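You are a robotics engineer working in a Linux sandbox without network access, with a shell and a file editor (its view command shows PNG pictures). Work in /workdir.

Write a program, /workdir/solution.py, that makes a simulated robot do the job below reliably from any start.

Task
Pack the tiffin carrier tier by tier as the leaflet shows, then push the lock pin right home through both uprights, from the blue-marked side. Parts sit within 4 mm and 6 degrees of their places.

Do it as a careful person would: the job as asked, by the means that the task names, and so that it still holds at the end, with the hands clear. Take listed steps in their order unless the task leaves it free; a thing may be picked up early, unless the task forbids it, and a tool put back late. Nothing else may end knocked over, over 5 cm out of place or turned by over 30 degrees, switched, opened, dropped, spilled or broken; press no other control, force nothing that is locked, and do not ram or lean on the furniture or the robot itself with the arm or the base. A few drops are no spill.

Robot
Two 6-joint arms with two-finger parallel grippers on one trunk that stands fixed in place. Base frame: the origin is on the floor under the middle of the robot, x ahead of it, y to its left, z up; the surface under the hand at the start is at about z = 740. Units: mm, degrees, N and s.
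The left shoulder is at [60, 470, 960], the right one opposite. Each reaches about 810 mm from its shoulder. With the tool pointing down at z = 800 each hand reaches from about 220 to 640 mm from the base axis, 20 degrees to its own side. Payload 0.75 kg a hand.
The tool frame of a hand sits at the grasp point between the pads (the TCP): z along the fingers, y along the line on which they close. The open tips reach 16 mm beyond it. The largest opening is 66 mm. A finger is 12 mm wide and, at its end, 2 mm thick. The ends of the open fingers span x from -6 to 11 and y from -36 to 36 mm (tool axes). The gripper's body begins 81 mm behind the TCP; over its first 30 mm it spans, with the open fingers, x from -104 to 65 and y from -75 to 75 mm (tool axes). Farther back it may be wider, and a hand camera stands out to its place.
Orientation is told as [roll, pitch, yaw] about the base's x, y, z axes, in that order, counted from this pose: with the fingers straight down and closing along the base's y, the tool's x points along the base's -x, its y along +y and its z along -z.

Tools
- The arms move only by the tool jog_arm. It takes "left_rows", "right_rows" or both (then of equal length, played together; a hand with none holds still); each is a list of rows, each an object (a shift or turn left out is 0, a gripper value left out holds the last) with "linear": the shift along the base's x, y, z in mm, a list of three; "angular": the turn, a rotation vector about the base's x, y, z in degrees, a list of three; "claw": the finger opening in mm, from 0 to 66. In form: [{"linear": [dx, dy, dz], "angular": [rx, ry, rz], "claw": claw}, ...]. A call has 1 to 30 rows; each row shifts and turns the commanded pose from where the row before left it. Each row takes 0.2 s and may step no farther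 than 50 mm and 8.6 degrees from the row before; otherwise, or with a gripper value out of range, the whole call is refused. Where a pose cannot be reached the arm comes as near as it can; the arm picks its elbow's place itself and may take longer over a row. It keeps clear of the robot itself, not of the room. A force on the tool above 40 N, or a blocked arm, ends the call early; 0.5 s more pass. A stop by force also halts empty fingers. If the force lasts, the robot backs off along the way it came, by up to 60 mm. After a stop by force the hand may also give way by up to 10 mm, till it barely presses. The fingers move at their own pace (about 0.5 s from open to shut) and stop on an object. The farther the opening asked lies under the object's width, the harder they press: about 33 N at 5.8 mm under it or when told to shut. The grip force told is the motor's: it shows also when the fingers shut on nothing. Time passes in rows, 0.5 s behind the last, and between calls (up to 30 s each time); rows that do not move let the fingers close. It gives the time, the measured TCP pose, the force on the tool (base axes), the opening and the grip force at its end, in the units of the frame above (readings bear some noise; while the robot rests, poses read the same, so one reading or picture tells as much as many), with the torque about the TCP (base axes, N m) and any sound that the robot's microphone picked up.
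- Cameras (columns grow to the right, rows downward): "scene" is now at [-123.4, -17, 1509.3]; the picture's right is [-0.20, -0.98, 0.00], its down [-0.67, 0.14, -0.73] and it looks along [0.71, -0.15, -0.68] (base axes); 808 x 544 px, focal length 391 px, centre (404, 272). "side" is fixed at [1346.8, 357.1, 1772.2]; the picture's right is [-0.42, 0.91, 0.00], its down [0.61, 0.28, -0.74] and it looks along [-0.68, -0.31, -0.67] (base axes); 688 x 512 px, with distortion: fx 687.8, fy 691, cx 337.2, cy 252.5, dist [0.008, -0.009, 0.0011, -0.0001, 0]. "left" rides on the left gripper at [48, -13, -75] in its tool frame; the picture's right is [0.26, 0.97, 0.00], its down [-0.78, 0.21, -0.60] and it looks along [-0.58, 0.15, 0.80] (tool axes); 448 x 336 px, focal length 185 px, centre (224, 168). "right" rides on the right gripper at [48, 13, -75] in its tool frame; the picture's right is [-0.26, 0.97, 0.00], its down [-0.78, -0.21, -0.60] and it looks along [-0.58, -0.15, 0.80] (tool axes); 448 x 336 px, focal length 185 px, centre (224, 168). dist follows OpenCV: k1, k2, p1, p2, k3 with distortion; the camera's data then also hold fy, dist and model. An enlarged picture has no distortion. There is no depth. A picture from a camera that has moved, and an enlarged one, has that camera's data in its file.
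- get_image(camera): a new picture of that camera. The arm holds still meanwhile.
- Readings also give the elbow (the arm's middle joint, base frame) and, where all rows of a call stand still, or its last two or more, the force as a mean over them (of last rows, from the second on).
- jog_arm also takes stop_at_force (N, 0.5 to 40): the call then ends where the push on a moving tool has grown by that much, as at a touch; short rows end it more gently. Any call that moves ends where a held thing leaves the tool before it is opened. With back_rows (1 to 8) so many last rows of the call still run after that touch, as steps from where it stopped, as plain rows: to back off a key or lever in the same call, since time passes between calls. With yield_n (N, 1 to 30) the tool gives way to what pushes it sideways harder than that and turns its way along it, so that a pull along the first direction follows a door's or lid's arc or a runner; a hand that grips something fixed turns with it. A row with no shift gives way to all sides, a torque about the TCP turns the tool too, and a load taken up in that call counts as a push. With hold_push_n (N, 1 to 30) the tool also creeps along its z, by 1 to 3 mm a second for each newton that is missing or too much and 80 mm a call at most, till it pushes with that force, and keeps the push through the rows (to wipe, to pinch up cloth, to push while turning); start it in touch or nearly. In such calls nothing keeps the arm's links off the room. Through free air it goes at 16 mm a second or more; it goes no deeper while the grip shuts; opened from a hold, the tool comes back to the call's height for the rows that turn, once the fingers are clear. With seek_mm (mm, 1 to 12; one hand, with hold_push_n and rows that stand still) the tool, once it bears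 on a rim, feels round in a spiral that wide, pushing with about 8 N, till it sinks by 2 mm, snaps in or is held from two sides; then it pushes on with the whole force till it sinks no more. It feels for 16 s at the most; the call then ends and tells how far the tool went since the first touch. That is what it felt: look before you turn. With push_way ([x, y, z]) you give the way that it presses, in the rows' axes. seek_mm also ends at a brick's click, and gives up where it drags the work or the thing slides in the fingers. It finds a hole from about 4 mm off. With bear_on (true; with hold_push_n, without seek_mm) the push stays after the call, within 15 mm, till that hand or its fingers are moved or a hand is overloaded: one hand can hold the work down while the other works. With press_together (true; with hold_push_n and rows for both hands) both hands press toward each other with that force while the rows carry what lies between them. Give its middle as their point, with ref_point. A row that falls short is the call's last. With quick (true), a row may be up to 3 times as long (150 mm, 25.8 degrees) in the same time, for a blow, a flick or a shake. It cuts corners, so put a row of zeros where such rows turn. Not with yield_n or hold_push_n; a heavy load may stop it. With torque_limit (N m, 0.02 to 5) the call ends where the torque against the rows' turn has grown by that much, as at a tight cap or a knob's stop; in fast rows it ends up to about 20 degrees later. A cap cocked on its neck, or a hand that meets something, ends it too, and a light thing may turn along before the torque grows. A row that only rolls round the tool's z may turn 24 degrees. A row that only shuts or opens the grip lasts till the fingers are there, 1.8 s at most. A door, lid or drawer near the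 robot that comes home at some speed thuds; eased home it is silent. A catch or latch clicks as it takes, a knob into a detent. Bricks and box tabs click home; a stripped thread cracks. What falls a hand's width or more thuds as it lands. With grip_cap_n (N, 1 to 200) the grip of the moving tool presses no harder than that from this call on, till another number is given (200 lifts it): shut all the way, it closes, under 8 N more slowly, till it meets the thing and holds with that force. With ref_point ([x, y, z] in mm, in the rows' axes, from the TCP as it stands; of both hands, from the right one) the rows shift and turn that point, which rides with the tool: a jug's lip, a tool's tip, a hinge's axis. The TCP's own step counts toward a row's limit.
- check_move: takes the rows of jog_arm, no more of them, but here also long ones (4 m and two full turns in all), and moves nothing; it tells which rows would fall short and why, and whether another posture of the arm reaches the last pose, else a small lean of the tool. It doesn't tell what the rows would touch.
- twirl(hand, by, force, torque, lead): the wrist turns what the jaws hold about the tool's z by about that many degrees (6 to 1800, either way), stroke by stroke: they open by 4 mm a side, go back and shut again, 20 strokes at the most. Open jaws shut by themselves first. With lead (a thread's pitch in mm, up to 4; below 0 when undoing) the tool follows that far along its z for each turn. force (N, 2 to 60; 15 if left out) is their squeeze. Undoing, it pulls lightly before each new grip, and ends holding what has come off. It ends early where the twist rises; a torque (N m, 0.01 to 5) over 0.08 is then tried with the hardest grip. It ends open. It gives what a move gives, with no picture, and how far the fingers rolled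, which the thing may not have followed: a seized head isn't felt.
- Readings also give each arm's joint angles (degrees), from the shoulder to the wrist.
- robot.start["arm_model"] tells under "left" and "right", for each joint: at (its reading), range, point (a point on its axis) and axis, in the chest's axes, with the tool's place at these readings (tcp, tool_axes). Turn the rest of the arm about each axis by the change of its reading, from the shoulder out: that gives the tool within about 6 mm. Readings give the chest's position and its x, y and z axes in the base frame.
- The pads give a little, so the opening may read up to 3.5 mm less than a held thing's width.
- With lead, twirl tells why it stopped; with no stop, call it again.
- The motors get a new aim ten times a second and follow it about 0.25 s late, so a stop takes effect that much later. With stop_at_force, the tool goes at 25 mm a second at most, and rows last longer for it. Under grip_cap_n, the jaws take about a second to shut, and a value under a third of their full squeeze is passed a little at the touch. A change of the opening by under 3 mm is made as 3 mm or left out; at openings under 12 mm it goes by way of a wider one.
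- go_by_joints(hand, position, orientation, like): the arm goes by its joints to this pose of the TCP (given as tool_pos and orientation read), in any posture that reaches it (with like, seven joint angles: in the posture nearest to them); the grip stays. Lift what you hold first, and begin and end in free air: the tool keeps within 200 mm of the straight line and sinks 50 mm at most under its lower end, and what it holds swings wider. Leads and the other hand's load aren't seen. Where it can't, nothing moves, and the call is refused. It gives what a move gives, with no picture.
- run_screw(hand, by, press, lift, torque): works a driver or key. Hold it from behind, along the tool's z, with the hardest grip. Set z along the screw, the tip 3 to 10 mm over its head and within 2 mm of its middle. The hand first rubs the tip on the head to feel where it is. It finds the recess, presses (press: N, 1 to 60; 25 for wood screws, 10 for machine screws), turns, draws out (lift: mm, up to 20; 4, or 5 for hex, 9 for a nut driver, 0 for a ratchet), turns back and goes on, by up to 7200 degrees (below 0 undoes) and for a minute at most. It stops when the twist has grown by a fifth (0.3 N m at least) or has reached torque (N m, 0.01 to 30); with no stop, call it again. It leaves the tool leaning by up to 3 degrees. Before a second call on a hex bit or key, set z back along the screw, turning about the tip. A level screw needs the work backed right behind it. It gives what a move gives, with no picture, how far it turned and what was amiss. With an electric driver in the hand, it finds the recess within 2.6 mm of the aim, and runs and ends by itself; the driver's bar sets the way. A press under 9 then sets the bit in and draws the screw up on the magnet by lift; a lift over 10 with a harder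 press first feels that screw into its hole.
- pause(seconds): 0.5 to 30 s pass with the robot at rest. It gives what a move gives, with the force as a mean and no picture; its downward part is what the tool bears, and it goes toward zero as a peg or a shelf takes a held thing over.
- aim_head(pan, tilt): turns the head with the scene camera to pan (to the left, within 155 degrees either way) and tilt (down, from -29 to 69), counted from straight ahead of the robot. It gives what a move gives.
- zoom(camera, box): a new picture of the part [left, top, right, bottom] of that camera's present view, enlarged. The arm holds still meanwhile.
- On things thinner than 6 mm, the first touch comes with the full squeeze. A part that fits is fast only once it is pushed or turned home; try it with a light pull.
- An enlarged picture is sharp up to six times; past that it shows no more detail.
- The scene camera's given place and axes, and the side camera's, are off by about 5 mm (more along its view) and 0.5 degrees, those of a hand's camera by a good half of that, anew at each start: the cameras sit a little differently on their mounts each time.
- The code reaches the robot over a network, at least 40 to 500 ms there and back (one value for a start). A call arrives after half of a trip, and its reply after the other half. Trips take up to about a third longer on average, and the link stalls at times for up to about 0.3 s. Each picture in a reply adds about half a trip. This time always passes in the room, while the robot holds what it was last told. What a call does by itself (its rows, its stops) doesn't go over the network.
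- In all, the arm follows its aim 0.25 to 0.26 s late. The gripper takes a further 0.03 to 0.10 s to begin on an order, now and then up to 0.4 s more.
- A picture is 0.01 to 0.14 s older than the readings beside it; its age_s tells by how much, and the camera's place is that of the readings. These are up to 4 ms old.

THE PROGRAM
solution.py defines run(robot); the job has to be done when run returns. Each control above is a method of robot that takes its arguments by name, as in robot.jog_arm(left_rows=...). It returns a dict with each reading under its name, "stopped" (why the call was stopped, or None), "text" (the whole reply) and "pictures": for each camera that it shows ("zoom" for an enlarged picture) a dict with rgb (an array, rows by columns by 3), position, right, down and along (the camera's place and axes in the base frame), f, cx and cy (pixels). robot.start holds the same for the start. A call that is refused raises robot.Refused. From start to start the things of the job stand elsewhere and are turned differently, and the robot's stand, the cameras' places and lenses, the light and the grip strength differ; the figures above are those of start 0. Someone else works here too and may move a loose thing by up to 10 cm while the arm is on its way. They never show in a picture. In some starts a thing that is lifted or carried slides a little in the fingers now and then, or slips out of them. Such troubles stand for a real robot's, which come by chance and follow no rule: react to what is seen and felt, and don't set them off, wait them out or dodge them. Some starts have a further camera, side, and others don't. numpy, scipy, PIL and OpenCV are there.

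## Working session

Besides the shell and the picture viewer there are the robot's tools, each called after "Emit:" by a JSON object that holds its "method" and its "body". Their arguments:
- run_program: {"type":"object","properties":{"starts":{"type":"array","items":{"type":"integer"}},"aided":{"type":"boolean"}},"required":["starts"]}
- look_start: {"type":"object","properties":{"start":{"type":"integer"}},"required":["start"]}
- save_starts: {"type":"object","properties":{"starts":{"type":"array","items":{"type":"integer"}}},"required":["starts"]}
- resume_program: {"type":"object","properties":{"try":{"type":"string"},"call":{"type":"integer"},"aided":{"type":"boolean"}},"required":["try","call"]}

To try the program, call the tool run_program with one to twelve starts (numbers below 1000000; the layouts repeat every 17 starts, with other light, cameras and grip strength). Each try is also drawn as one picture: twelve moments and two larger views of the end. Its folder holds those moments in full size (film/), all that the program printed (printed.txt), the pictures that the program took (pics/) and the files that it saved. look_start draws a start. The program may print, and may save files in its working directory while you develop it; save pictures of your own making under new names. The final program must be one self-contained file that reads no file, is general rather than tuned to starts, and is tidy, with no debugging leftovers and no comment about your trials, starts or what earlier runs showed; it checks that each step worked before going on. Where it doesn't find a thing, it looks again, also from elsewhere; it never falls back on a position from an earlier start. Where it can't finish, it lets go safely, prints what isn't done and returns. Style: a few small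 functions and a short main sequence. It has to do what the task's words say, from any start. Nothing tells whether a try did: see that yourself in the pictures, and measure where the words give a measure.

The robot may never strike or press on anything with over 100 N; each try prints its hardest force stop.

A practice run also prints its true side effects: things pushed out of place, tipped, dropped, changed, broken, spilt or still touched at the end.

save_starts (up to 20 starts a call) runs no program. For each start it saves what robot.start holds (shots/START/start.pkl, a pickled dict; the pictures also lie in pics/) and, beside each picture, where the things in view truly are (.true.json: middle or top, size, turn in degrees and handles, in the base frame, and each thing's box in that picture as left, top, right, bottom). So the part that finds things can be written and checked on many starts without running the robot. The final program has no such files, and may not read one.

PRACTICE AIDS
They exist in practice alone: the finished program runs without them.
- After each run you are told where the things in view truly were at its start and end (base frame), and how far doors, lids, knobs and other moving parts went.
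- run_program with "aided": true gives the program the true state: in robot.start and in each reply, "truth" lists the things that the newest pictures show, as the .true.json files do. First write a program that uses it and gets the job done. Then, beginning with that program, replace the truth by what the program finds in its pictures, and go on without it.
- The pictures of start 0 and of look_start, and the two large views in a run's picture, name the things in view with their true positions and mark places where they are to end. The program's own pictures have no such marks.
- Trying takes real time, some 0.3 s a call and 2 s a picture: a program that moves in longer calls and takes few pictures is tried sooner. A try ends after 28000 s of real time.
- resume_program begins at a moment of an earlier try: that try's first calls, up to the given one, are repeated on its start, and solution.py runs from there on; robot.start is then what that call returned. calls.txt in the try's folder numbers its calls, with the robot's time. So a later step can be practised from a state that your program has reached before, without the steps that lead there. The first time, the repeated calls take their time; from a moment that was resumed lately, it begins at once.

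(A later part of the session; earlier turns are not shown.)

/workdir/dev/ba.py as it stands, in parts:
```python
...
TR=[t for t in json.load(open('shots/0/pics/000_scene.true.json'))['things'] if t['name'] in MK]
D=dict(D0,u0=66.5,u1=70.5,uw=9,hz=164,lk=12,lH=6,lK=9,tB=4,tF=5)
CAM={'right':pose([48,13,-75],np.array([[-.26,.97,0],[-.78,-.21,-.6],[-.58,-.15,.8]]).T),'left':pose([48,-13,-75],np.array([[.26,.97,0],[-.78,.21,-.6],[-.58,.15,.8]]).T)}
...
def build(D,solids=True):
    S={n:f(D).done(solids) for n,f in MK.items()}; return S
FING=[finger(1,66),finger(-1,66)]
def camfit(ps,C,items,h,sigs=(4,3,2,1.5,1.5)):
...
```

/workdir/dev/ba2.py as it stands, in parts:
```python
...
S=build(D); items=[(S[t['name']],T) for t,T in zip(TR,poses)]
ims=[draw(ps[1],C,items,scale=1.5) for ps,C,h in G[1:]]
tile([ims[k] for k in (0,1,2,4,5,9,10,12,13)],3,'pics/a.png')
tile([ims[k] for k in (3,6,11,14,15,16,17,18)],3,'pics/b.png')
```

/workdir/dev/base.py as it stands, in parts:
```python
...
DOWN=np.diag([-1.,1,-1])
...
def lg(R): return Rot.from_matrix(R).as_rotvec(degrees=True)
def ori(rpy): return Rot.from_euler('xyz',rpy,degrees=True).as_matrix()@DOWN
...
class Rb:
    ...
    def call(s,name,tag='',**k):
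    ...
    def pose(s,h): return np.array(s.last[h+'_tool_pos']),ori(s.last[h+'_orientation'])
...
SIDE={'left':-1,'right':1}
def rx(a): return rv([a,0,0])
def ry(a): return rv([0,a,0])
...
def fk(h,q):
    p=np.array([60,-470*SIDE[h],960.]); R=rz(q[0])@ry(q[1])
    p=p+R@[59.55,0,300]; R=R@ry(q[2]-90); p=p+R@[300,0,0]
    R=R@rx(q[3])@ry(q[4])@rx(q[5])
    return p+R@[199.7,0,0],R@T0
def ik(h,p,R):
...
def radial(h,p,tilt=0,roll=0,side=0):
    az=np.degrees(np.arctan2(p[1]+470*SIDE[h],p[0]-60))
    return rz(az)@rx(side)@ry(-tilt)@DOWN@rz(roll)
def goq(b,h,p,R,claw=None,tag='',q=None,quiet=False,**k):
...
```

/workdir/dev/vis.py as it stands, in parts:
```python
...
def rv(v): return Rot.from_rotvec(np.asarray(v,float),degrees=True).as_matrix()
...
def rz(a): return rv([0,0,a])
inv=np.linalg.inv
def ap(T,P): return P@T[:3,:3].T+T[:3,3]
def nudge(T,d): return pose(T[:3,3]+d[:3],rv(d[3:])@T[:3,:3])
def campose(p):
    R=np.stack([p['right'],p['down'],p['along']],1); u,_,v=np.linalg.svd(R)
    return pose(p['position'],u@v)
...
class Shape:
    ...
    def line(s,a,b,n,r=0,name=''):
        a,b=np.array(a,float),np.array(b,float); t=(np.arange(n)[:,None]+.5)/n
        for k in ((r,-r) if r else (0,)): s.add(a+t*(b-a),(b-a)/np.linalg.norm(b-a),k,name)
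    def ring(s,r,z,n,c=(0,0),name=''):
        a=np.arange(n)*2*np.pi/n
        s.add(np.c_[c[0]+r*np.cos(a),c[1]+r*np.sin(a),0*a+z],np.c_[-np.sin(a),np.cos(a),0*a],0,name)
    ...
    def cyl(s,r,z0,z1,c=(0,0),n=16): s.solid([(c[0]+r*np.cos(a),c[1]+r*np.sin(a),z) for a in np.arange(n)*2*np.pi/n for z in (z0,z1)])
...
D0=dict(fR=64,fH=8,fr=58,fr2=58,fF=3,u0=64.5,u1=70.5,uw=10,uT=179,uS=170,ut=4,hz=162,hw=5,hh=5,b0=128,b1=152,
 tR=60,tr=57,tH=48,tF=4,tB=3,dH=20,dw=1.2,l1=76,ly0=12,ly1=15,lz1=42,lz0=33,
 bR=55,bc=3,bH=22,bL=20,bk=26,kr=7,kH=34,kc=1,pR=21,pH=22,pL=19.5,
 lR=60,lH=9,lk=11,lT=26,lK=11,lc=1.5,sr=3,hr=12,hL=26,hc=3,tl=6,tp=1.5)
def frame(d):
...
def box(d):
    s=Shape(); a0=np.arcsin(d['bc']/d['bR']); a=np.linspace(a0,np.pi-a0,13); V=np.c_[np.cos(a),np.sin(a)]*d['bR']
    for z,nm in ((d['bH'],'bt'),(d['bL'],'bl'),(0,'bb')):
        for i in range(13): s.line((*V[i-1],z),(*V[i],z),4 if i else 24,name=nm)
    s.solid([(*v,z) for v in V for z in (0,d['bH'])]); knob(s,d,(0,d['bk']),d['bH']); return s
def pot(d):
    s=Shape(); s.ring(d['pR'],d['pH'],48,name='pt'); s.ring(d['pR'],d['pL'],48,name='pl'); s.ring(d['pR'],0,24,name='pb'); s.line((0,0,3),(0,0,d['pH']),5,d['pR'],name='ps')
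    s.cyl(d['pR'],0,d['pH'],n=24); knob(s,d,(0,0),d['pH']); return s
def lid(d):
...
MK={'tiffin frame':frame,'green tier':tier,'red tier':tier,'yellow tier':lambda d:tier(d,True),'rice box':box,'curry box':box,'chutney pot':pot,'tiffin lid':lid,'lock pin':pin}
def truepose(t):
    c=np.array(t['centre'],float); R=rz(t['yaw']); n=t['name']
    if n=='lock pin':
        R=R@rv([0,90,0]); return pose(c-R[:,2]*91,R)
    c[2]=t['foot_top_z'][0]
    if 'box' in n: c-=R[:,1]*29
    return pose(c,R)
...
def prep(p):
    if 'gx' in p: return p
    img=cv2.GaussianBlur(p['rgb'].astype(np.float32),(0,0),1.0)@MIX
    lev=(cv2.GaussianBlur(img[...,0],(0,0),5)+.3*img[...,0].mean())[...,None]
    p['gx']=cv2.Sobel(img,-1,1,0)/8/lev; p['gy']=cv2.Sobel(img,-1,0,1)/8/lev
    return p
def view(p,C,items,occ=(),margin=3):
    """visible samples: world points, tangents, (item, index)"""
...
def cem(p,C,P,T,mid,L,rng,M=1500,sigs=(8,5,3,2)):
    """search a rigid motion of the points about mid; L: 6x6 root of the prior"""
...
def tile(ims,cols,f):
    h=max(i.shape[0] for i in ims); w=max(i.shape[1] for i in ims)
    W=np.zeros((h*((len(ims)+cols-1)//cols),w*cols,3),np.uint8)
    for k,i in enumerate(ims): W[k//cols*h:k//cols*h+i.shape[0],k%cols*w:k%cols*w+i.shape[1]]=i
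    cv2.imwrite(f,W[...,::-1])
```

View /workdir/pics/a.png

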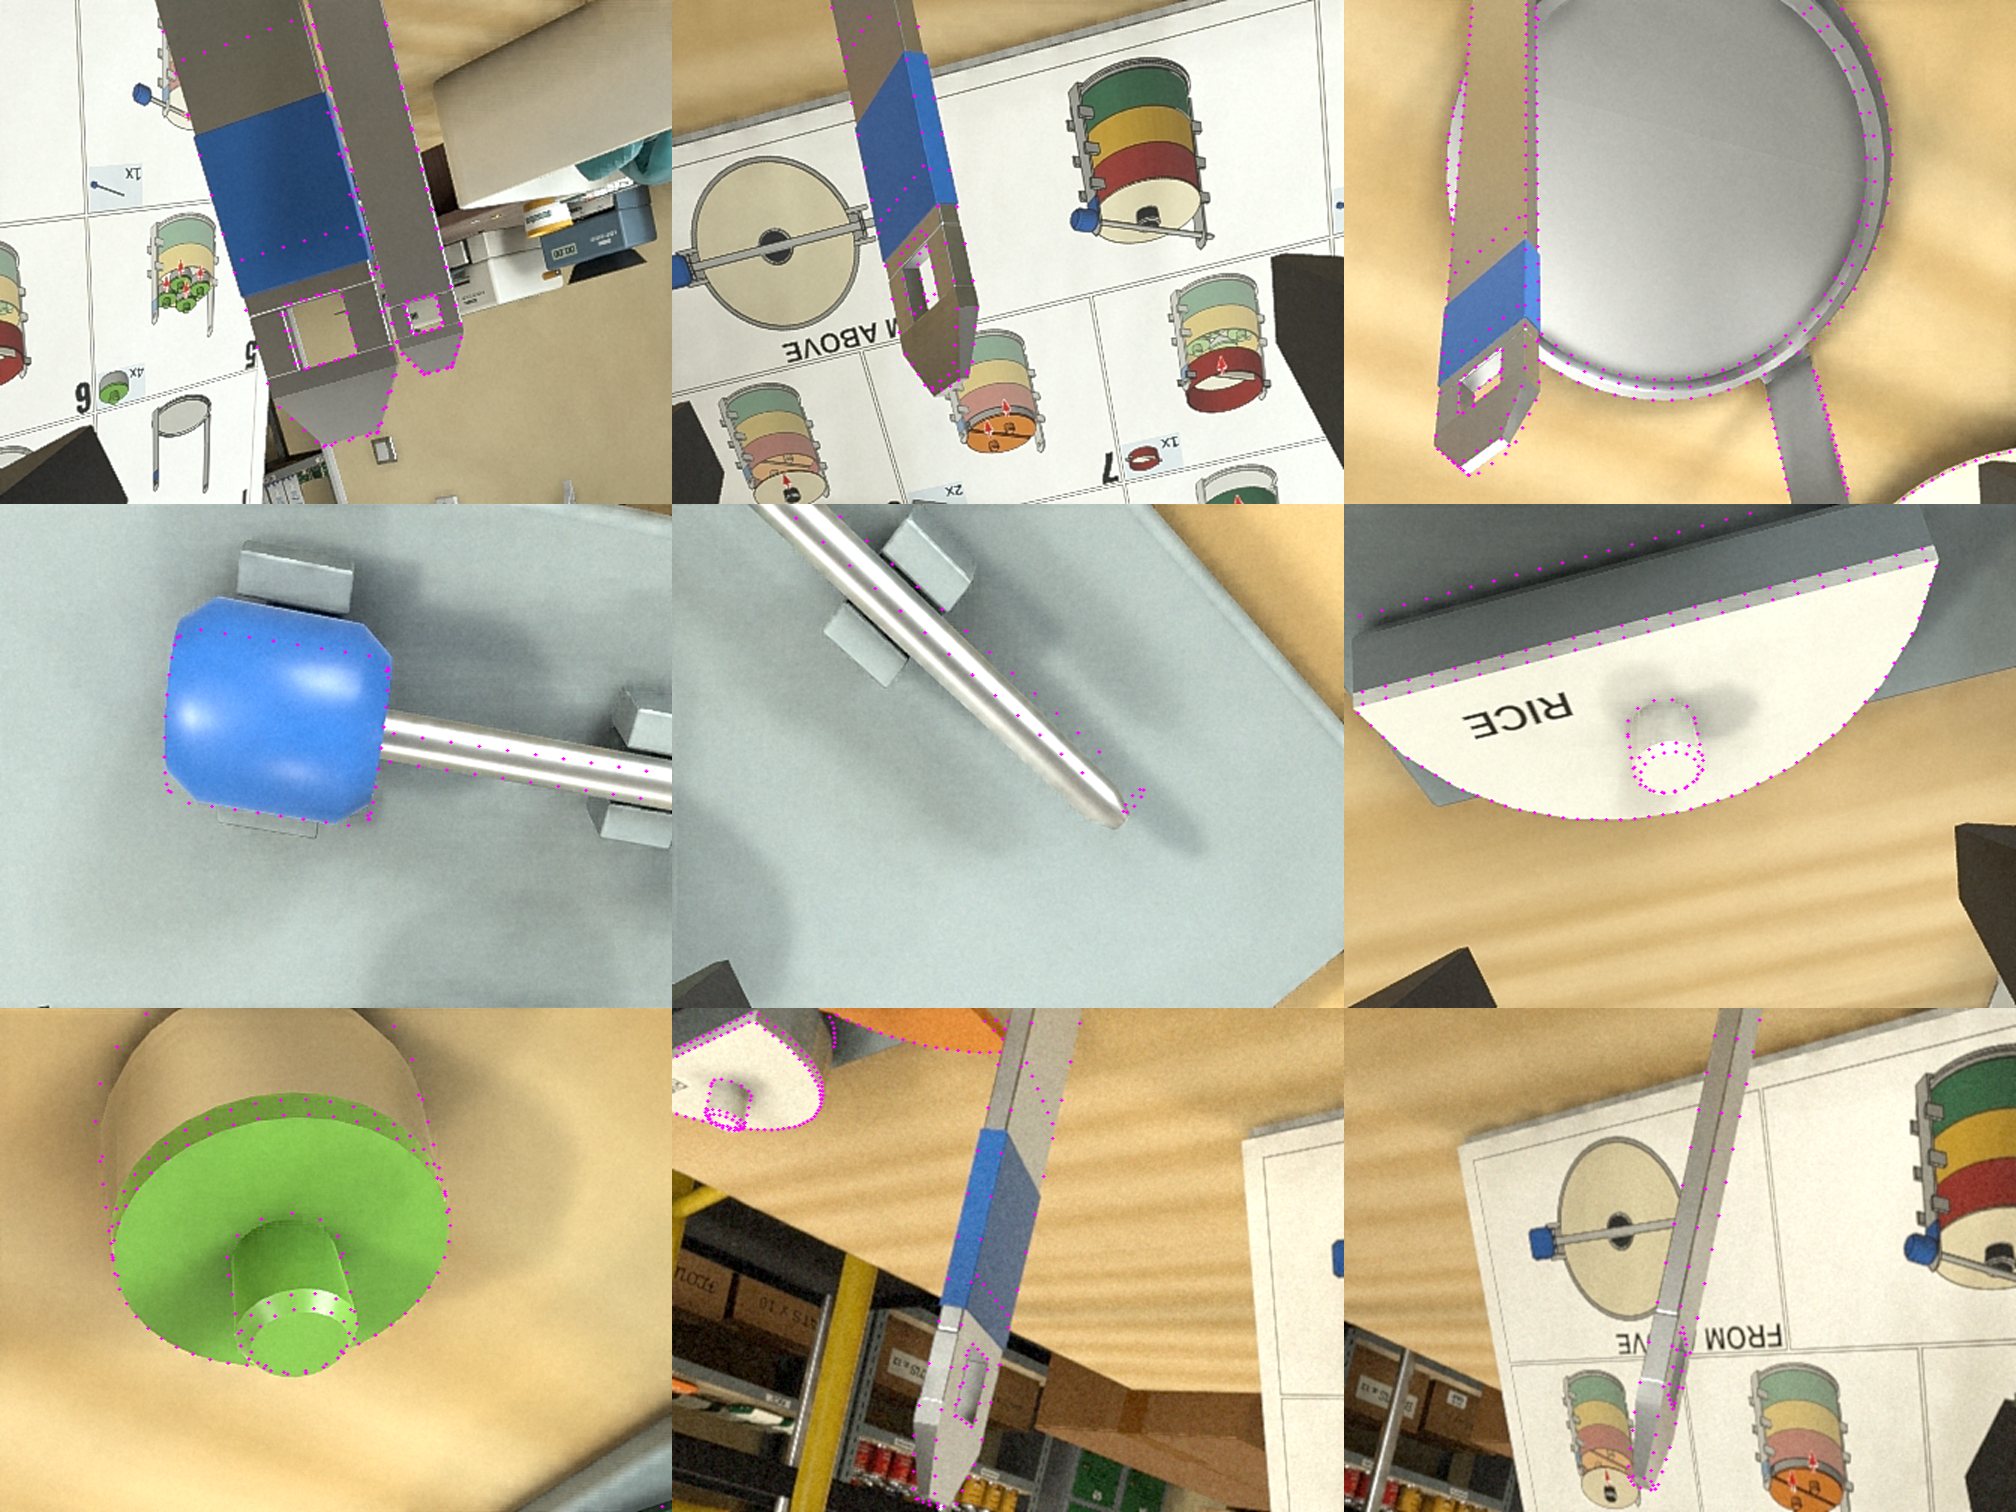

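```bash
cd /workdir; python3 - <<'E'
s=open('dev/vis.py').read()
s=s.replace("R=R@rv([0,90,0]); return","R=rz(90)@rv([0,90,0]); return")
s=s.replace("(0,'bb')","(d['bB'],'bb')").replace("s.ring(d['pR'],0,24,name='pb'); s.line((0,0,3),(0,0,d['pH']),5,d['pR'],name='ps')","s.ring(d['pr'],d['pB'],24,name='pb'); s.line((0,0,5),(0,0,d['pL']),5,d['pr'],name='ps')")
s=s.replace("tl=6,tp=1.5)","tl=6,tp=1.5,bB=5,pB=4,pr=20.5)").replace("s.cyl(d['pR'],0,d['pH'],n=24); knob","s.cyl(d['pr'],4,d['pL'],n=24); s.cyl(d['pR'],d['pL'],d['pH'],n=24); knob").replace("for z in (0,d['bH'])]); knob","for z in (d['bB'],d['bH'])]); knob")
open('dev/vis.py','w').write(s)
s=open('dev/ba.py').read()
s=s.replace("D=dict(D0,u0=66.5,u1=70.5,uw=9,hz=164,lk=12,lH=6,lK=9,tB=4,tF=5)","D=dict(D0,u0=66.5,u1=70.5,uw=9,hz=164,hw=4.5,hh=4.5,uS=171,b0=135,b1=157,lk=12,lH=6,lK=9,lc=1,tB=5,tF=4,tr=57.7,fH=6,fr=60,fr2=57,lz1=40,lz0=29,ly1=14.5,bc=2.6,bL=19,pL=19)")
open('dev/ba.py','w').write(s)
s=open('dev/ba2.py').read()
s=s.replace("FIX={","FIX={'sr','hr',").replace("tile([ims[k] for k in (0,1,2,4,5,9,10,12,13)],3,'pics/a.png')","tile([ims[k] for k in (0,2,4,5,9,10,15,16,17)],3,'pics/a.png')").replace("scale=1.5","scale=1.3")
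open('dev/ba2.py','w').write(s)
E
python3 dev/ba.py | tail -19; python3 dev/ba2.py
```

```text
007_start0/pics/005_right.png [ 7.23  5.43 -8.19] [-0.37  1.3   0.45] [0.85 0.86]
007_start0/pics/009_right.png [  2.54   8.75 -10.91] [-1.73 -0.7   0.41] [0.76 0.68]
007_start0/pics/014_right.png [-1.01  3.2  -7.22] [ 0.88 -1.65  0.57] [0.78 0.75]
007_start0/pics/019_right.png [-1.17  0.1  -7.41] [ 1.12 -1.09  0.83] [0.77 0.81]
007_start0/pics/022_right.png [-0.25  0.02 -6.57] [ 0.97 -1.24  0.53] [0.76 0.89]
007_start0/pics/026_right.png [-2.68  0.71 -6.32] [ 1.31 -0.78  0.7 ] [0.75 0.73]
007_start0/pics/029_right.png [-0.39 -2.23 -6.96] [-0.41 -0.83  0.35] [0.81 0.84]
009_start0/pics/005_right.png [-0.59 -1.29 -6.51] [-1.86 -0.25  0.37] [0.89 0.87]
009_start0/pics/009_right.png [ 0.44  1.12 -6.91] [ 1.   -1.61  0.98] [0.76 0.88]
009_start0/pics/013_right.png [-0.2   2.32 -8.74] [-0.42 -1.78  0.17] [0.73 0.78]
009_start0/pics/018_right.png [-2.44  5.94 -5.61] [-0.16 -1.49  0.41] [0.77 0.65]
009_start0/pics/022_right.png [-2.78  3.77 -5.27] [ 1.21 -1.34  0.94] [0.79 0.73]
009_start0/pics/030_left.png [8.89 1.51 7.58] [ 0.1   1.56 -0.03] [0.77 0.77]
009_start0/pics/033_left.png [6.32 0.9  9.48] [-0.22  1.92 -0.63] [0.74 0.59]
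009_start0/pics/038_left.png [1.58 5.55 3.62] [-1.73  1.66 -1.57] [0.77 0.79]
009_start0/pics/042_left.png [1.5  4.08 3.3 ] [-1.6   1.54 -1.29] [0.79 0.8 ]
009_start0/pics/045_left.png [1.42 3.29 3.25] [-1.92  1.43 -1.28] [0.76 0.61]
009_start0/pics/049_left.png [3.67 0.24 5.63] [-0.28  1.53 -0.37] [0.74 0.65]
009_start0/pics/052_left.png [2.3  2.76 8.63] [-1.08  1.93 -0.99] [0.83 0.84]
{'fR': 64.0, 'fH': 4.6, 'fr': 59.4, 'fr2': 57.0, 'fF': 2.9, 'u0': 67.6, 'u1': 70.4, 'uw': 8.9, 'uT': 179.0, 'uS': 171.1, 'ut': 3.9, 'hz': 163.7, 'hw': 4.4, 'hh': 4.4, 'b0': 135.8, 'b1': 156.8, 'tR': 60.0, 'tr': 57.9, 'tH': 48.0, 'tF': 3.5, 'tB': 4.9, 'dH': 19.7, 'dw': 0.8, 'l1': 75.7, 'ly0': 11.4, 'ly1': 13.9, 'lz1': 39.0, 'lz0': 25.9, 'bR': 55.0, 'bc': 2.7, 'bH': 21.3, 'bL': 18.3, 'bk': 25.7, 'kr': 7.2, 'kH': 34.0, 'kc': 1.3, 'pR': 21.0, 'pH': 20.9, 'pL': 18.7, 'lR': 60.0, 'lH': 6.4, 'lk': 11.9, 'lT': 26.0, 'lK': 8.9, 'lc': 0.3, 'sr': 3.0, 'hr': 12.0, 'hL': 26.0, 'hc': 3.2, 'tl': 6.0, 'tp': 0.2, 'bB': 3.9, 'pB': 1.8, 'pr': 20.1}
[[0.3, -0.3, 0.0], [-0.0, -0.3, -0.0], [-0.2, 0.4, -0.0], [0.1, -0.4, 0.0], [-0.4, -0.3, -0.0], [-0.3, -0.0, 0.0], [0.1, 0.1, -0.0], [-0.0, 0.1, -0.0], [0.4, 0.5, 0.0], [-0.1, 0.0, 0.0], [0.1, 0.3, -0.0], [-0.1, -0.2, -0.0], [0.3, -0.1, 0.0], [-0.0, 0.2, 0.0]]
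```

View /workdir/pics/a.png

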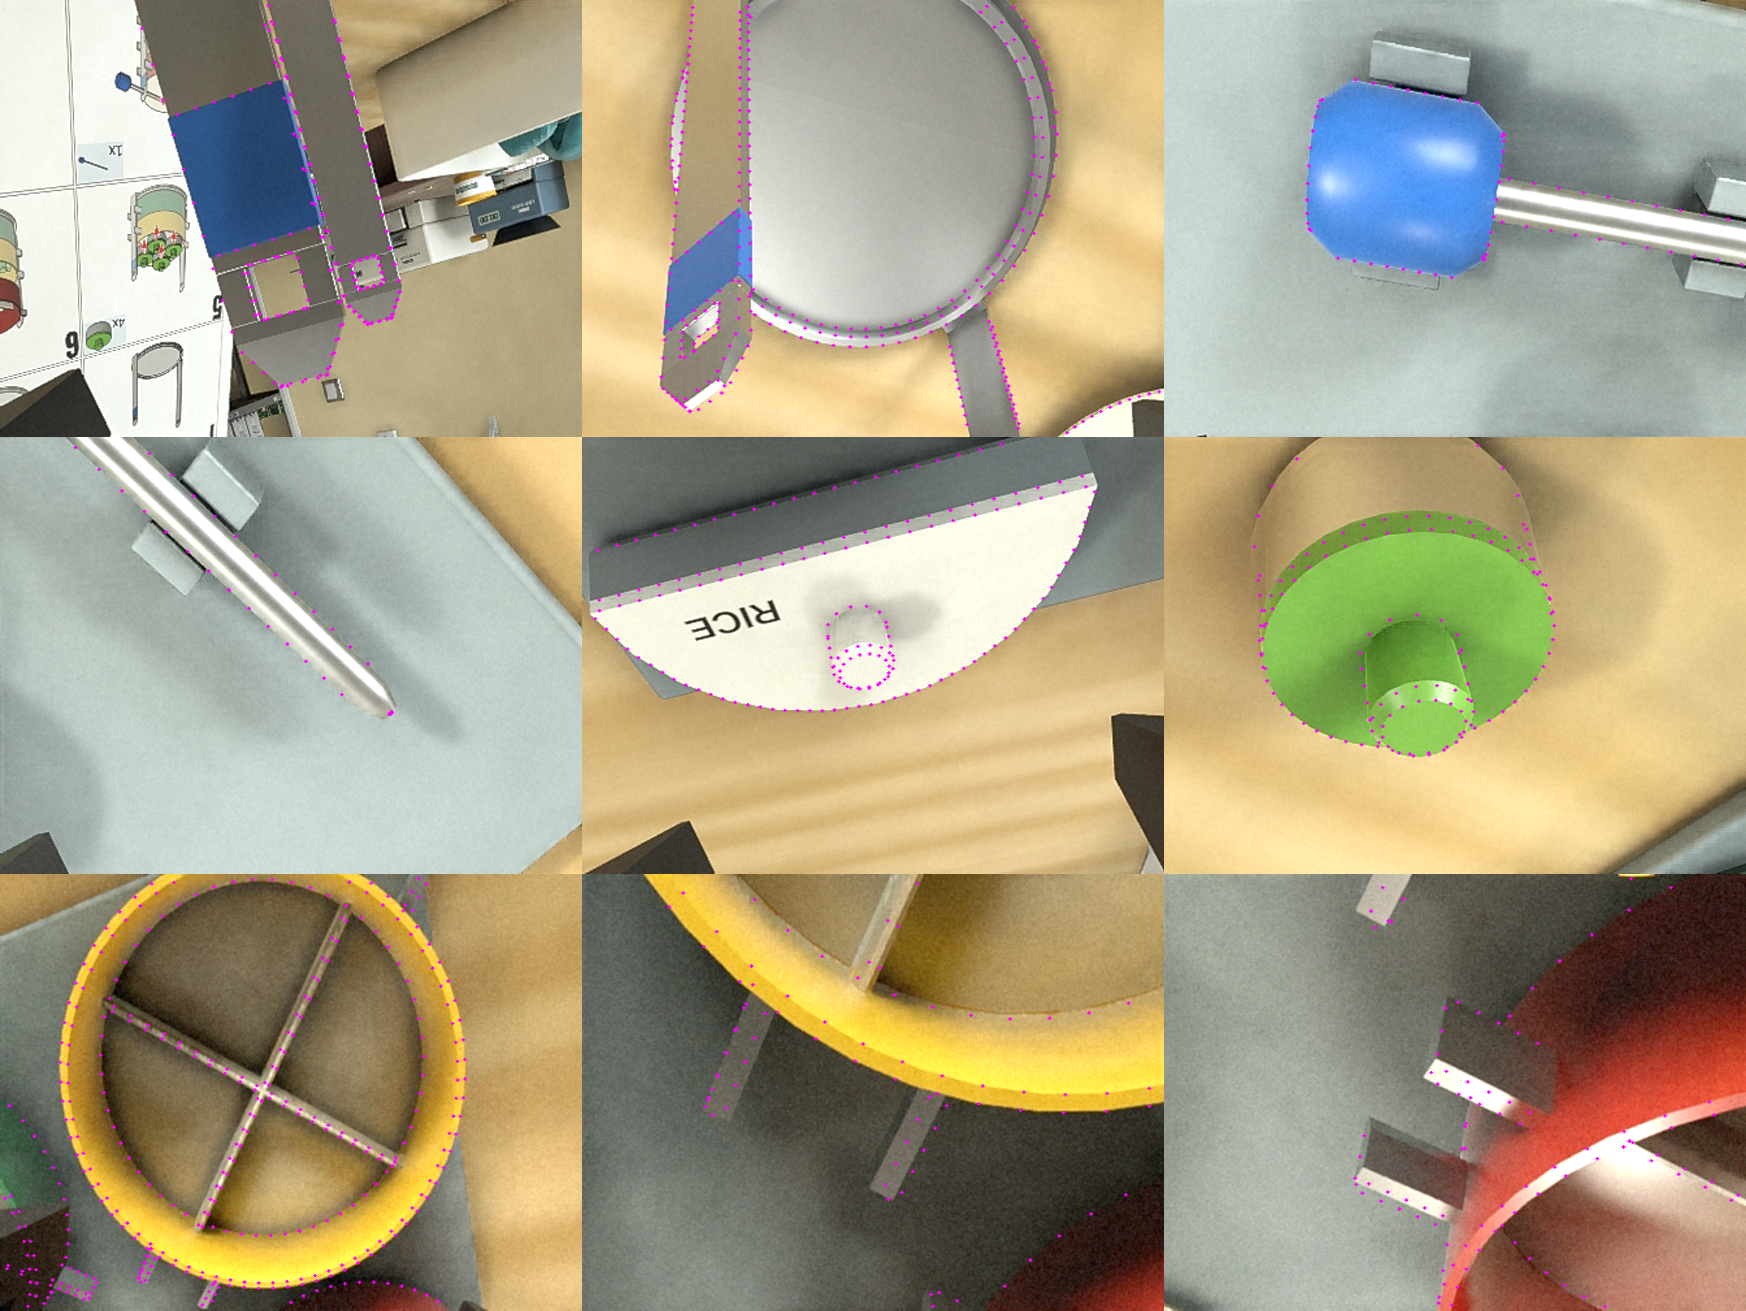

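```bash
cd /workdir; cat > dev/e4.py <<'E'
def main(b,T):
    rng=np.random.default_rng(1)
    goq(b,'right',[250,-560,1080],DOWN,quiet=True)
    for h in ('left','right'):
        objs=[t for t in T['truth'] if 'board' not in t['name'] and 'leaf' not in t['name']]
        n=0
        while n<36:
            t=objs[rng.integers(len(objs))]; X=np.array(t['centre'])
            R=radial(h,X,rng.uniform(-10,45),rng.uniform(-170,170) if rng.random()<.6 else 0,rng.uniform(-25,25))
            p=X-R@[0,0,1]*rng.uniform(190,260)
            q=ik(h,p,R)
            if q is None or p[2]<965 or q[2]<30 or q[2]>140 or not 30<q[4]<120 or abs(q[3])>80 or abs(q[5])>170 or p[0]>640: continue
            goq(b,h,p,R,quiet=True); b.call('get_image',camera=h); n+=1
            if n%3==0:
                dq=rng.choice([-1,1],6)*np.array([2,2.5,2.5,3,3,3])
                goq(b,h,*fk(h,q+dq),quiet=True); goq(b,h,p,R,quiet=True); b.call('get_image',camera=h)
        goq(b,h,[250,-540*SIDE[h],1080],DOWN,quiet=True)
E
cat dev/base.py dev/e4.py > solution.py
```

```text
(no output)
```

Emit:
{"method": "run_program", "body": {"starts": [0,11,14], "aided": true}}

```text
start 0: the program ran to its end; ended at 354 s after 220 calls; force stops 0; side effects: none; picture: runs/010_start0/film.png
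truly, at the start (base frame, mm): tiffin frame middle [528.0, -103.0, 829.0], turned -121.0 degrees; green tier middle [397.0, 118.0, 773.0], turned 47.0 degrees; rice box middle [398.0, -572.0, 757.0], turned -169.0 degrees; rice box middle [584.0, -439.0, 766.0], turned -90.0 degrees; yellow tier middle [392.0, 264.0, 773.0], turned -43.0 degrees; chutney pot middle [352.0, -58.0, 757.0], turned 2.0 degrees; chutney pot middle [429.0, -345.0, 766.0], turned 83.0 degrees; chutney pot middle [427.0, -406.0, 766.0], turned -90.0 degrees; chutney pot middle [354.0, -163.0, 757.0], turned -118.0 degrees; red tier middle [538.0, 269.0, 773.0], turned 47.0 degrees; curry box middle [548.0, -328.0, 766.0], turned 169.0 degrees; curry box middle [504.0, -439.0, 766.0], turned -90.0 degrees; tiffin lid middle [609.0, 77.0, 762.0], turned -172.0 degrees; lock pin middle [363.0, -372.0, 761.0], turned 93.0 degrees; pot board middle [475.0, -370.0, 750.0], turned -90.0 degrees; tier board middle [468.0, 194.0, 744.0], turned -88.0 degrees
truly, at the end (base frame, mm): tiffin frame middle [556.0, -149.0, 829.0], turned -121.0 degrees; green tier middle [397.0, 118.0, 773.0], turned 47.0 degrees; rice box middle [398.0, -572.0, 757.0], turned -169.0 degrees; rice box middle [584.0, -439.0, 766.0], turned -90.0 degrees; yellow tier middle [392.0, 264.0, 773.0], turned -43.0 degrees; chutney pot middle [352.0, -58.0, 757.0], turned 2.0 degrees; chutney pot middle [429.0, -345.0, 766.0], turned 83.0 degrees; chutney pot middle [427.0, -406.0, 766.0], turned -90.0 degrees; chutney pot middle [354.0, -163.0, 757.0], turned -118.0 degrees; red tier middle [538.0, 269.0, 773.0], turned 47.0 degrees; curry box middle [548.0, -328.0, 766.0], turned 169.0 degrees; curry box middle [504.0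, -439.0, 766.0], turned -90.0 degrees; tiffin lid middle [609.0, 77.0, 762.0], turned -172.0 degrees; lock pin middle [363.0, -372.0, 761.0], turned 93.0 degrees; pot board middle [475.0, -370.0, 750.0], turned -90.0 degrees

start 11: the program ran to its end; ended at 266 s after 221 calls; force stops 0; side effects: none; picture: runs/010_start11/film.png
truly, at the start (base frame, mm): tiffin frame middle [435.0, 51.0, 829.0], turned 164.0 degrees; green tier middle [351.0, 246.0, 773.0], turned 42.0 degrees; rice box middle [534.0, -201.0, 766.0], turned -90.0 degrees; rice box middle [534.0, -339.0, 766.0], turned -90.0 degrees; yellow tier middle [360.0, 392.0, 773.0], turned -48.0 degrees; chutney pot middle [578.0, -57.0, 757.0], turned -75.0 degrees; chutney pot middle [377.0, -234.0, 766.0], turned -90.0 degrees; chutney pot middle [377.0, -306.0, 766.0], turned -90.0 degrees; chutney pot middle [686.0, -359.0, 757.0], turned -97.0 degrees; red tier middle [506.0, 383.0, 773.0], turned 42.0 degrees; curry box middle [454.0, -201.0, 766.0], turned -90.0 degrees; curry box middle [372.0, -468.0, 757.0], turned 173.0 degrees; tiffin lid middle [497.0, 237.0, 762.0], turned -93.0 degrees; lock pin middle [313.0, -272.0, 761.0], turned 93.0 degrees; pot board middle [425.0, -270.0, 750.0], turned -90.0 degrees; tier board middle [429.0, 315.0, 744.0], turned -93.0 degrees
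truly, at the end (base frame, mm): tiffin frame middle [435.0, 51.0, 829.0], turned 164.0 degrees; green tier middle [351.0, 246.0, 773.0], turned 42.0 degrees; rice box middle [534.0, -201.0, 766.0], turned -90.0 degrees; rice box middle [534.0, -339.0, 766.0], turned -90.0 degrees; yellow tier middle [360.0, 392.0, 773.0], turned -48.0 degrees; chutney pot middle [578.0, -57.0, 757.0], turned -75.0 degrees; chutney pot middle [377.0, -234.0, 766.0], turned -90.0 degrees; chutney pot middle [377.0, -306.0, 766.0], turned -90.0 degrees; chutney pot middle [686.0, -359.0, 757.0], turned -97.0 degrees; red tier middle [506.0, 383.0, 773.0], turned 42.0 degrees; curry box middle [454.0, -201.0, 766.0], turned -90.0 degrees; curry box middle [372.0, -468.0, 757.0], turned 173.0 degrees; tiffin lid middle [497.0, 237.0, 762.0], turned -93.0 degrees; lock pin middle [313.0, -272.0, 761.0], turned 93.0 degrees; tier board middle [429.0, 315.0, 744.0], turned -93.0 degrees

start 14: the program ran to its end; ended at 287 s after 219 calls; force stops 0; side effects: none; picture: runs/010_start14/film.png
truly, at the start (base frame, mm): tiffin frame middle [540.0, 52.0, 829.0], turned 91.0 degrees; green tier middle [399.0, 305.0, 773.0], turned 39.0 degrees; rice box middle [596.0, -146.0, 766.0], turned -90.0 degrees; rice box middle [597.0, -284.0, 766.0], turned -89.0 degrees; yellow tier middle [415.0, 450.0, 773.0], turned -51.0 degrees; chutney pot middle [328.0, 121.0, 757.0], turned -121.0 degrees; chutney pot middle [439.0, -180.0, 766.0], turned -89.0 degrees; chutney pot middle [439.0, -252.0, 766.0], turned -89.0 degrees; chutney pot middle [685.0, -284.0, 757.0], turned -174.0 degrees; red tier middle [560.0, 434.0, 773.0], turned 39.0 degrees; curry box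 middle [516.0, -147.0, 766.0], turned -89.0 degrees; curry box middle [392.0, -425.0, 757.0], turned -146.0 degrees; tiffin lid middle [544.0, 289.0, 762.0], turned -96.0 degrees; lock pin middle [375.0, -219.0, 761.0], turned 93.0 degrees; pot board middle [487.0, -216.0, 750.0], turned -89.0 degrees
truly, at the end (base frame, mm): tiffin frame middle [616.0, 30.0, 829.0], turned 89.0 degrees; green tier middle [399.0, 305.0, 773.0], turned 39.0 degrees; rice box middle [596.0, -146.0, 766.0], turned -90.0 degrees; rice box middle [597.0, -284.0, 766.0], turned -89.0 degrees; yellow tier middle [415.0, 450.0, 773.0], turned -51.0 degrees; chutney pot middle [328.0, 121.0, 757.0], turned -121.0 degrees; chutney pot middle [439.0, -180.0, 766.0], turned -89.0 degrees; chutney pot middle [439.0, -252.0, 766.0], turned -89.0 degrees; chutney pot middle [685.0, -284.0, 757.0], turned -174.0 degrees; red tier middle [560.0, 434.0, 773.0], turned 39.0 degrees; curry box middle [516.0, -147.0, 766.0], turned -89.0 degrees; curry box middle [392.0, -425.0, 757.0], turned -146.0 degrees; tiffin lid middle [544.0, 289.0, 762.0], turned -96.0 degrees; lock pin middle [375.0, -219.0, 761.0], turned 93.0 degrees; tier board middle [479.0, 370.0, 744.0], turned -96.0 degrees
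```

```bash
ls /workdir/runs
```

```text
002_start1
003_start0
004_start0
005_start0
006_start0
007_start0
008_start0
009_start0
010_start0
010_start11
010_start14
```

```bash
cd /workdir; cat > dev/an3.py <<'E'
import sys; sys.path.insert(0,'dev')
from ba import *
import base
D=pickle.load(open('/tmp/ba.pkl','rb'))[2]; D.update(u0=67,tp=1.2); S=build(D)
run=sys.argv[1]
st,L=pickle.load(open(f'runs/{run}/log.pkl','rb')); out=[]; last=None
for i,d in enumerate(L):
    fr=[t for t in d.get('truth',[]) if t['name']=='tiffin frame']
    if fr and fr[0]['centre']!=last: last=fr[0]['centre']; print('frame',i,last,d['last']['t'],d['last']['left_tool_pos'],d['last']['right_tool_pos'])
    if d['call']!='get_image': continue
    h=d['args']['camera']; p=prep(d['pictures'][h]); C0=campose(p)
    items=[(S[t['name']],truepose(t)) for t in d['truth'] if t['name'] in MK and t['tilt']==0]
    if len(items)<2: continue
    Tr=pose(d['last'][h+'_tool_pos'],base.ori(d['last'][h+'_orientation']))
    occ=[(x,Tr) for x in FING]
    P,T,_=view(p,C0,items,occ)
    if len(P)<200: continue
    mid=ap(Tr,np.array([0,0,-60.])); k=np.random.permutation(len(P))[:300]; best=None
    for seed in range(2):
        e=cem(p,C0,P[k],T[k],mid,np.diag([8,8,8,2.5,2.5,2.5]),np.random.default_rng(seed),M=900,sigs=(5,3,2,1.5))
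        C=inv(nudge(pose(mid),e)@inv(pose(mid)))@C0
        C,sc=camfit([p],C,items,h,(2,1.5,1,1))
        if best is None or sc[0]>best[1][0]: best=C,sc
    C,sc=best
    out.append(dict(h=h,i=i,C=C,C0=C0,Tr=Tr,sc=sc[0],n=len(P),prev=pose(L[i-2]['last'][h+'_tool_pos'],base.ori(L[i-2]['last'][h+'_orientation']))))
    p.clear()
pickle.dump(out,open(f'/tmp/{run}.pkl','wb'))
E
export OMP_NUM_THREADS=1; (python3 dev/an3.py 010_start0 & python3 dev/an3.py 010_start14; wait; python3 dev/an3.py 010_start11)
cat > dev/an4.py <<'E'
import sys; sys.path.insert(0,'dev')
from ba import *
import base
from scipy.optimize import least_squares
def F(h,q): p,R=base.fk(h,q); return pose(p,R)
def torque(h,q):
    g=[]
    def U(q):
        T=F(h,q); R=base.rz(q[0])@base.ry(q[1]); e=(R@[59.55,0,300])[2]; w=ap(T,np.array([0,0,-199.7]))[2]-960
        return 0.8*e*.7+0.75*(e+w)/2+0.15*w+0.6*(ap(T,np.array([-20,0,-100.]))[2]-960)
    return np.array([-(U(q+e*.01)-U(q))/np.radians(.01) for e in np.eye(6)])*.0098
for run in ('010_start0','010_start11','010_start14'):
  O=pickle.load(open(f'/tmp/{run}.pkl','rb'))
  for h in ('left','right'):
    o=[x for x in O if x['h']==h and x['sc']>.6 and x['n']>350]
    for x in o:
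        x['q']=base.ik(h,x['Tr'][:3,3],x['Tr'][:3,:3]); x['tau']=torque(h,x['q']); x['dir']=np.sign(x['q']-base.ik(h,x['prev'][:3,3],x['prev'][:3,:3]))
    M=inv(o[0]['Tr'])@o[0]['C0']
    for mode in ([0],[0,1],[0,1,2],[0,1,2,3]):
        def res(z):
            r=[]
            for x in o:
                dq=sum(z[6+6*k:12+6*k]*[1,x['tau'],np.tanh(x['tau']/.02),x['dir']][m] for k,m in enumerate(mode))
                E=inv(F(h,x['q']+dq)@nudge(M,z[:6]))@x['C']; r.append(np.r_[E[:3,3],lg(E[:3,:3])*4])
            return np.r_[np.concatenate(r),z*.15]
        s=least_squares(res,np.zeros(6+6*len(mode)),loss='soft_l1'); r=s.fun[:6*len(o)].reshape(-1,6)
        print(run,h,len(o),mode,'mad',np.median(abs(r),0)*1.48/[1,1,1,4,4,4])
    print(s.x.reshape(-1,6))
E
python3 dev/an4.py
```

```text
frame 0 [528.0, -103.0, 829.0] 2.4 [283.4, 58.1, 1057.6] [252.9, -559.7, 1084.7]
frame 41 [556.0, -149.0, 829.0] 68.5 [368.2, -15.9, 980.4] [250.2, -559.3, 1083.4]
frame 0 [540.0, 52.0, 829.0] 3.6 [258.8, 128.9, 1092.0] [252.1, -559.0, 1087.0]
frame 20 [559.0, 47.0, 829.0] 27.1 [450.4, -32.2, 977.2] [249.9, -558.2, 1084.9]
frame 21 [616.0, 30.0, 829.0] 29.0 [419.7, 75.6, 1022.9] [249.9, -558.2, 1084.9]
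frame 0 [435.0, 51.0, 829.0] 3.9 [259.5, 130.2, 1091.1] [252.6, -558.1, 1086.5]
010_start0 left 48 [0] mad [1.61 3.06 1.65 0.31 0.35 0.16]
010_start0 left 48 [0, 1] mad [1.56 3.   1.4  0.3  0.34 0.16]
010_start0 left 48 [0, 1, 2] mad [1.5  3.   1.35 0.32 0.34 0.16]
010_start0 left 48 [0, 1, 2, 3] mad [1.57 3.09 1.48 0.24 0.24 0.14]
[[ 0.29 -0.58  4.75  0.02 -0.08 -0.97]
 [-0.33  0.19  0.22  1.89  1.6  -1.43]
 [-0.    0.05 -0.43  0.18  0.48  4.65]
 [ 0.    0.19  0.22 -0.03  0.16 -0.09]
 [-0.    0.02  0.13  0.11  0.05  0.14]]
010_start0 right 48 [0] mad [1.76 1.99 1.18 0.3  0.29 0.25]
010_start0 right 48 [0, 1] mad [1.88 1.71 0.89 0.28 0.28 0.27]
010_start0 right 48 [0, 1, 2] mad [1.92 1.76 0.86 0.27 0.27 0.27]
010_start0 right 48 [0, 1, 2, 3] mad [1.95 1.39 0.87 0.27 0.24 0.27]
[[ 2.02  1.18 -6.95 -0.03  0.01  0.66]
 [ 0.6  -0.49  0.8  -1.07 -1.69  1.23]
 [-0.    0.09 -0.23 -0.06  0.59 -0.57]
 [ 0.   -0.49  0.8  -0.06 -0.09 -0.12]
 [ 0.13  0.02  0.1   0.17  0.06  0.09]]
010_start11 left 47 [0] mad [1.23 1.57 1.31 0.34 0.18 0.17]
010_start11 left 47 [0, 1] mad [1.41 1.3  1.2  0.3  0.2  0.17]
010_start11 left 47 [0, 1, 2] mad [1.39 1.26 1.18 0.29 0.19 0.17]
010_start11 left 47 [0, 1, 2, 3] mad [1.29 1.35 1.15 0.33 0.17 0.17]
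[[-3.57 -3.78  0.22 -0.02  0.04  1.19]
 [-0.69 -0.37 -0.72  1.5  -1.58 -2.39]
 [ 0.    0.07  0.67 -0.25 -0.74 -4.4 ]
 [ 0.   -0.37 -0.72  0.02  0.02  0.19]
 [-0.03 -0.04 -0.03 -0.05 -0.07 -0.04]]
010_start11 right 42 [0] mad [1.67 2.41 1.2  0.28 0.32 0.26]
010_start11 right 42 [0, 1] mad [1.59 2.27 1.14 0.28 0.35 0.22]
010_start11 right 42 [0, 1, 2] mad [1.66 2.26 1.11 0.29 0.33 0.25]
010_start11 right 42 [0, 1, 2, 3] mad [1.67 2.36 1.16 0.34 0.26 0.27]
[[-2.82 -0.54 -2.1  -0.12 -0.48 -0.27]
 [ 0.23  0.53 -0.14 -1.04  1.42 -0.13]
 [-0.   -0.04 -0.29 -0.65  0.05 -1.27]
 [ 0.    0.53 -0.14  0.06  0.05  0.1 ]
 [-0.09 -0.01 -0.05 -0.12  0.   -0.08]]
010_start14 left 48 [0] mad [2.13 1.63 1.63 0.28 0.28 0.28]
010_start14 left 48 [0, 1] mad [2.23 1.51 1.37 0.33 0.3  0.25]
010_start14 left 48 [0, 1, 2] mad [2.17 1.48 1.4  0.35 0.31 0.23]
010_start14 left 48 [0, 1, 2, 3] mad [2.1  1.3  1.43 0.32 0.29 0.26]
[[-0.9   1.03 -3.57 -0.18 -0.07 -0.93]
 [ 1.41  0.44 -0.16 -2.96  1.77 -0.25]
 [-0.   -0.07 -0.13 -1.41  0.62 -0.62]
 [-0.    0.44 -0.16  0.1  -0.11  0.11]
 [-0.02  0.06  0.07  0.08  0.11  0.06]]
010_start14 right 46 [0] mad [1.63 2.49 1.54 0.21 0.27 0.2 ]
010_start14 right 46 [0, 1] mad [1.47 2.17 1.15 0.29 0.27 0.18]
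010_start14 right 46 [0, 1, 2] mad [1.58 2.26 1.15 0.28 0.23 0.16]
010_start14 right 46 [0, 1, 2, 3] mad [1.47 2.06 1.19 0.26 0.26 0.16]
[[ 5.27 -0.09 -5.13  0.19  0.34 -0.09]
 [-1.35  0.41  0.12  2.4   1.82 -1.1 ]
 [ 0.   -0.01 -0.43 -0.81 -0.92  5.91]
 [ 0.    0.41  0.12  0.02  0.25 -0.09]
 [-0.04  0.06  0.18  0.    0.06  0.06]]
```

```bash
cd /workdir; cat > dev/an5.py <<'E'
import sys; sys.path.insert(0,'dev')
from ba import *
import base
from base import rx,ry
def chain(h,q):
    T=pose([60,-470*base.SIDE[h],960.]); out=[T]
    for p,R in (((0,0,0),rz(q[0])),((0,0,0),ry(q[1])),((59.55,0,300),ry(q[2]-90)),((200,0,0),rx(q[3])),((100,0,0),ry(q[4])),((100,0,0),rx(q[5]))):
        T=T@pose(p,R); out.append(T)
    return out
def jac(Ts,C):
    J=[]
    for T in Ts:
        R=T[:3,:3]; d=C[:3,3]-T[:3,3]
        J.append(np.block([[R,np.cross(R.T,d).T*np.pi/180],[np.zeros((3,3)),R]]))
    return np.concatenate(J,1)
AX=[None,5,4,4,3,4,3]
for name,(sb,sp,sr) in {'joints':(0,0,0),'base':(1,0,0),'pos':(0,1,0),'base+pos':(1,1,0),'rot':(0,0,1),'all':(1,1,1)}.items():
  res=[]
  for run in ('010_start0','010_start11','010_start14'):
   O=pickle.load(open(f'/tmp/{run}.pkl','rb'))
   for h in ('left','right'):
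    o=[x for x in O if x['h']==h and x['sc']>.6 and x['n']>350]
    sd=np.zeros((8,6))+1e-4; sd[0]=np.array([5,5,5,.5,.5,.5])*sb+1e-4; sd[1:7,:3]+=3*sp; sd[1:7,3:]+=.5*sr; sd[7]=[4,4,4,.5,.5,.5]
    for k in range(1,7): sd[k,AX[k]]=2
    J=[];y=[]
    for x in o:
        q=base.ik(h,x['Tr'][:3,3],x['Tr'][:3,:3]); J.append(jac(chain(h,q)+[x['C0']],x['C0'])); y.append(np.r_[x['C'][:3,3]-x['C0'][:3,3],lg(x['C'][:3,:3]@x['C0'][:3,:3].T)])
    J=np.concatenate(J)*sd.ravel(); y=np.concatenate(y); s=np.tile([1.2,1.2,1.2,.25,.25,.25],len(o)); w=np.ones(len(y))
    for it in range(5):
        A=J/s[:,None]*w[:,None]; z=np.linalg.solve(A.T@A+np.eye(48),A.T@(y/s*w)); r=y-J@z; w=1/np.sqrt(1+(r/s/2)**2)
    res.append(np.median(abs(r.reshape(-1,6)),0)*1.48)
    if name=='all' and h=='left': print((z*sd.ravel()).reshape(8,6).T)
  print(name,np.mean(res,0))
E
python3 dev/an5.py
```

```text
joints [1.87 1.74 1.48 0.26 0.32 0.16]
base [1.24 1.04 1.05 0.19 0.24 0.13]
pos [1.34 1.65 0.9  0.24 0.27 0.15]
base+pos [1.14 1.   0.88 0.19 0.24 0.13]
rot [1.84 1.63 1.49 0.24 0.29 0.15]
[[ 5.07 -0.14  0.62 -0.3  -0.3   0.93  0.93  0.91]
 [-2.36  0.7   0.7   0.7  -0.64 -0.64  0.3  -2.1 ]
 [-3.64 -1.31  2.83 -1.47  1.66 -0.27 -0.98  0.1 ]
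 [-0.    0.4   0.11  0.09  1.5  -0.13 -2.06 -0.05]
 [-0.49  0.01  0.21  0.08  0.02  1.57 -0.1   0.01]
 [ 0.01  0.14 -0.24 -0.41  0.25 -0.25 -0.05 -0.14]]
[[-2.24  0.93 -0.14 -0.8  -0.8  -0.74 -0.74 -2.19]
 [-3.92 -0.19 -0.19 -0.19  0.29  0.29 -0.99  2.13]
 [-3.28 -1.18  0.56  1.83 -0.57  0.27  1.08 -0.15]
 [ 0.18 -0.02 -0.07  0.08  1.23 -0.04 -0.62 -0.01]
 [-0.34  0.01  0.1   0.67 -0.08 -1.74 -0.04 -0.05]
 [-0.02 -0.36  0.08  0.06 -0.05  0.02 -0.11 -0.05]]
[[ 5.01 -0.45 -0.15  1.02  1.02 -1.11 -1.11  1.26]
 [ 0.6   0.18  0.18  0.18 -0.42 -0.42  0.53  1.24]
 [ 0.05  0.02  0.04  0.48 -1.4   1.31 -0.13 -1.51]
 [-0.16 -0.3   0.01 -0.17 -2.64 -0.09 -1.38 -0.13]
 [-0.42  0.    0.06  0.43  0.15  1.36 -0.05  0.12]
 [ 0.05  0.85  0.08 -0.08 -0.    0.13  0.13 -0.05]]
all [1.12 0.99 0.9  0.18 0.24 0.12]
```

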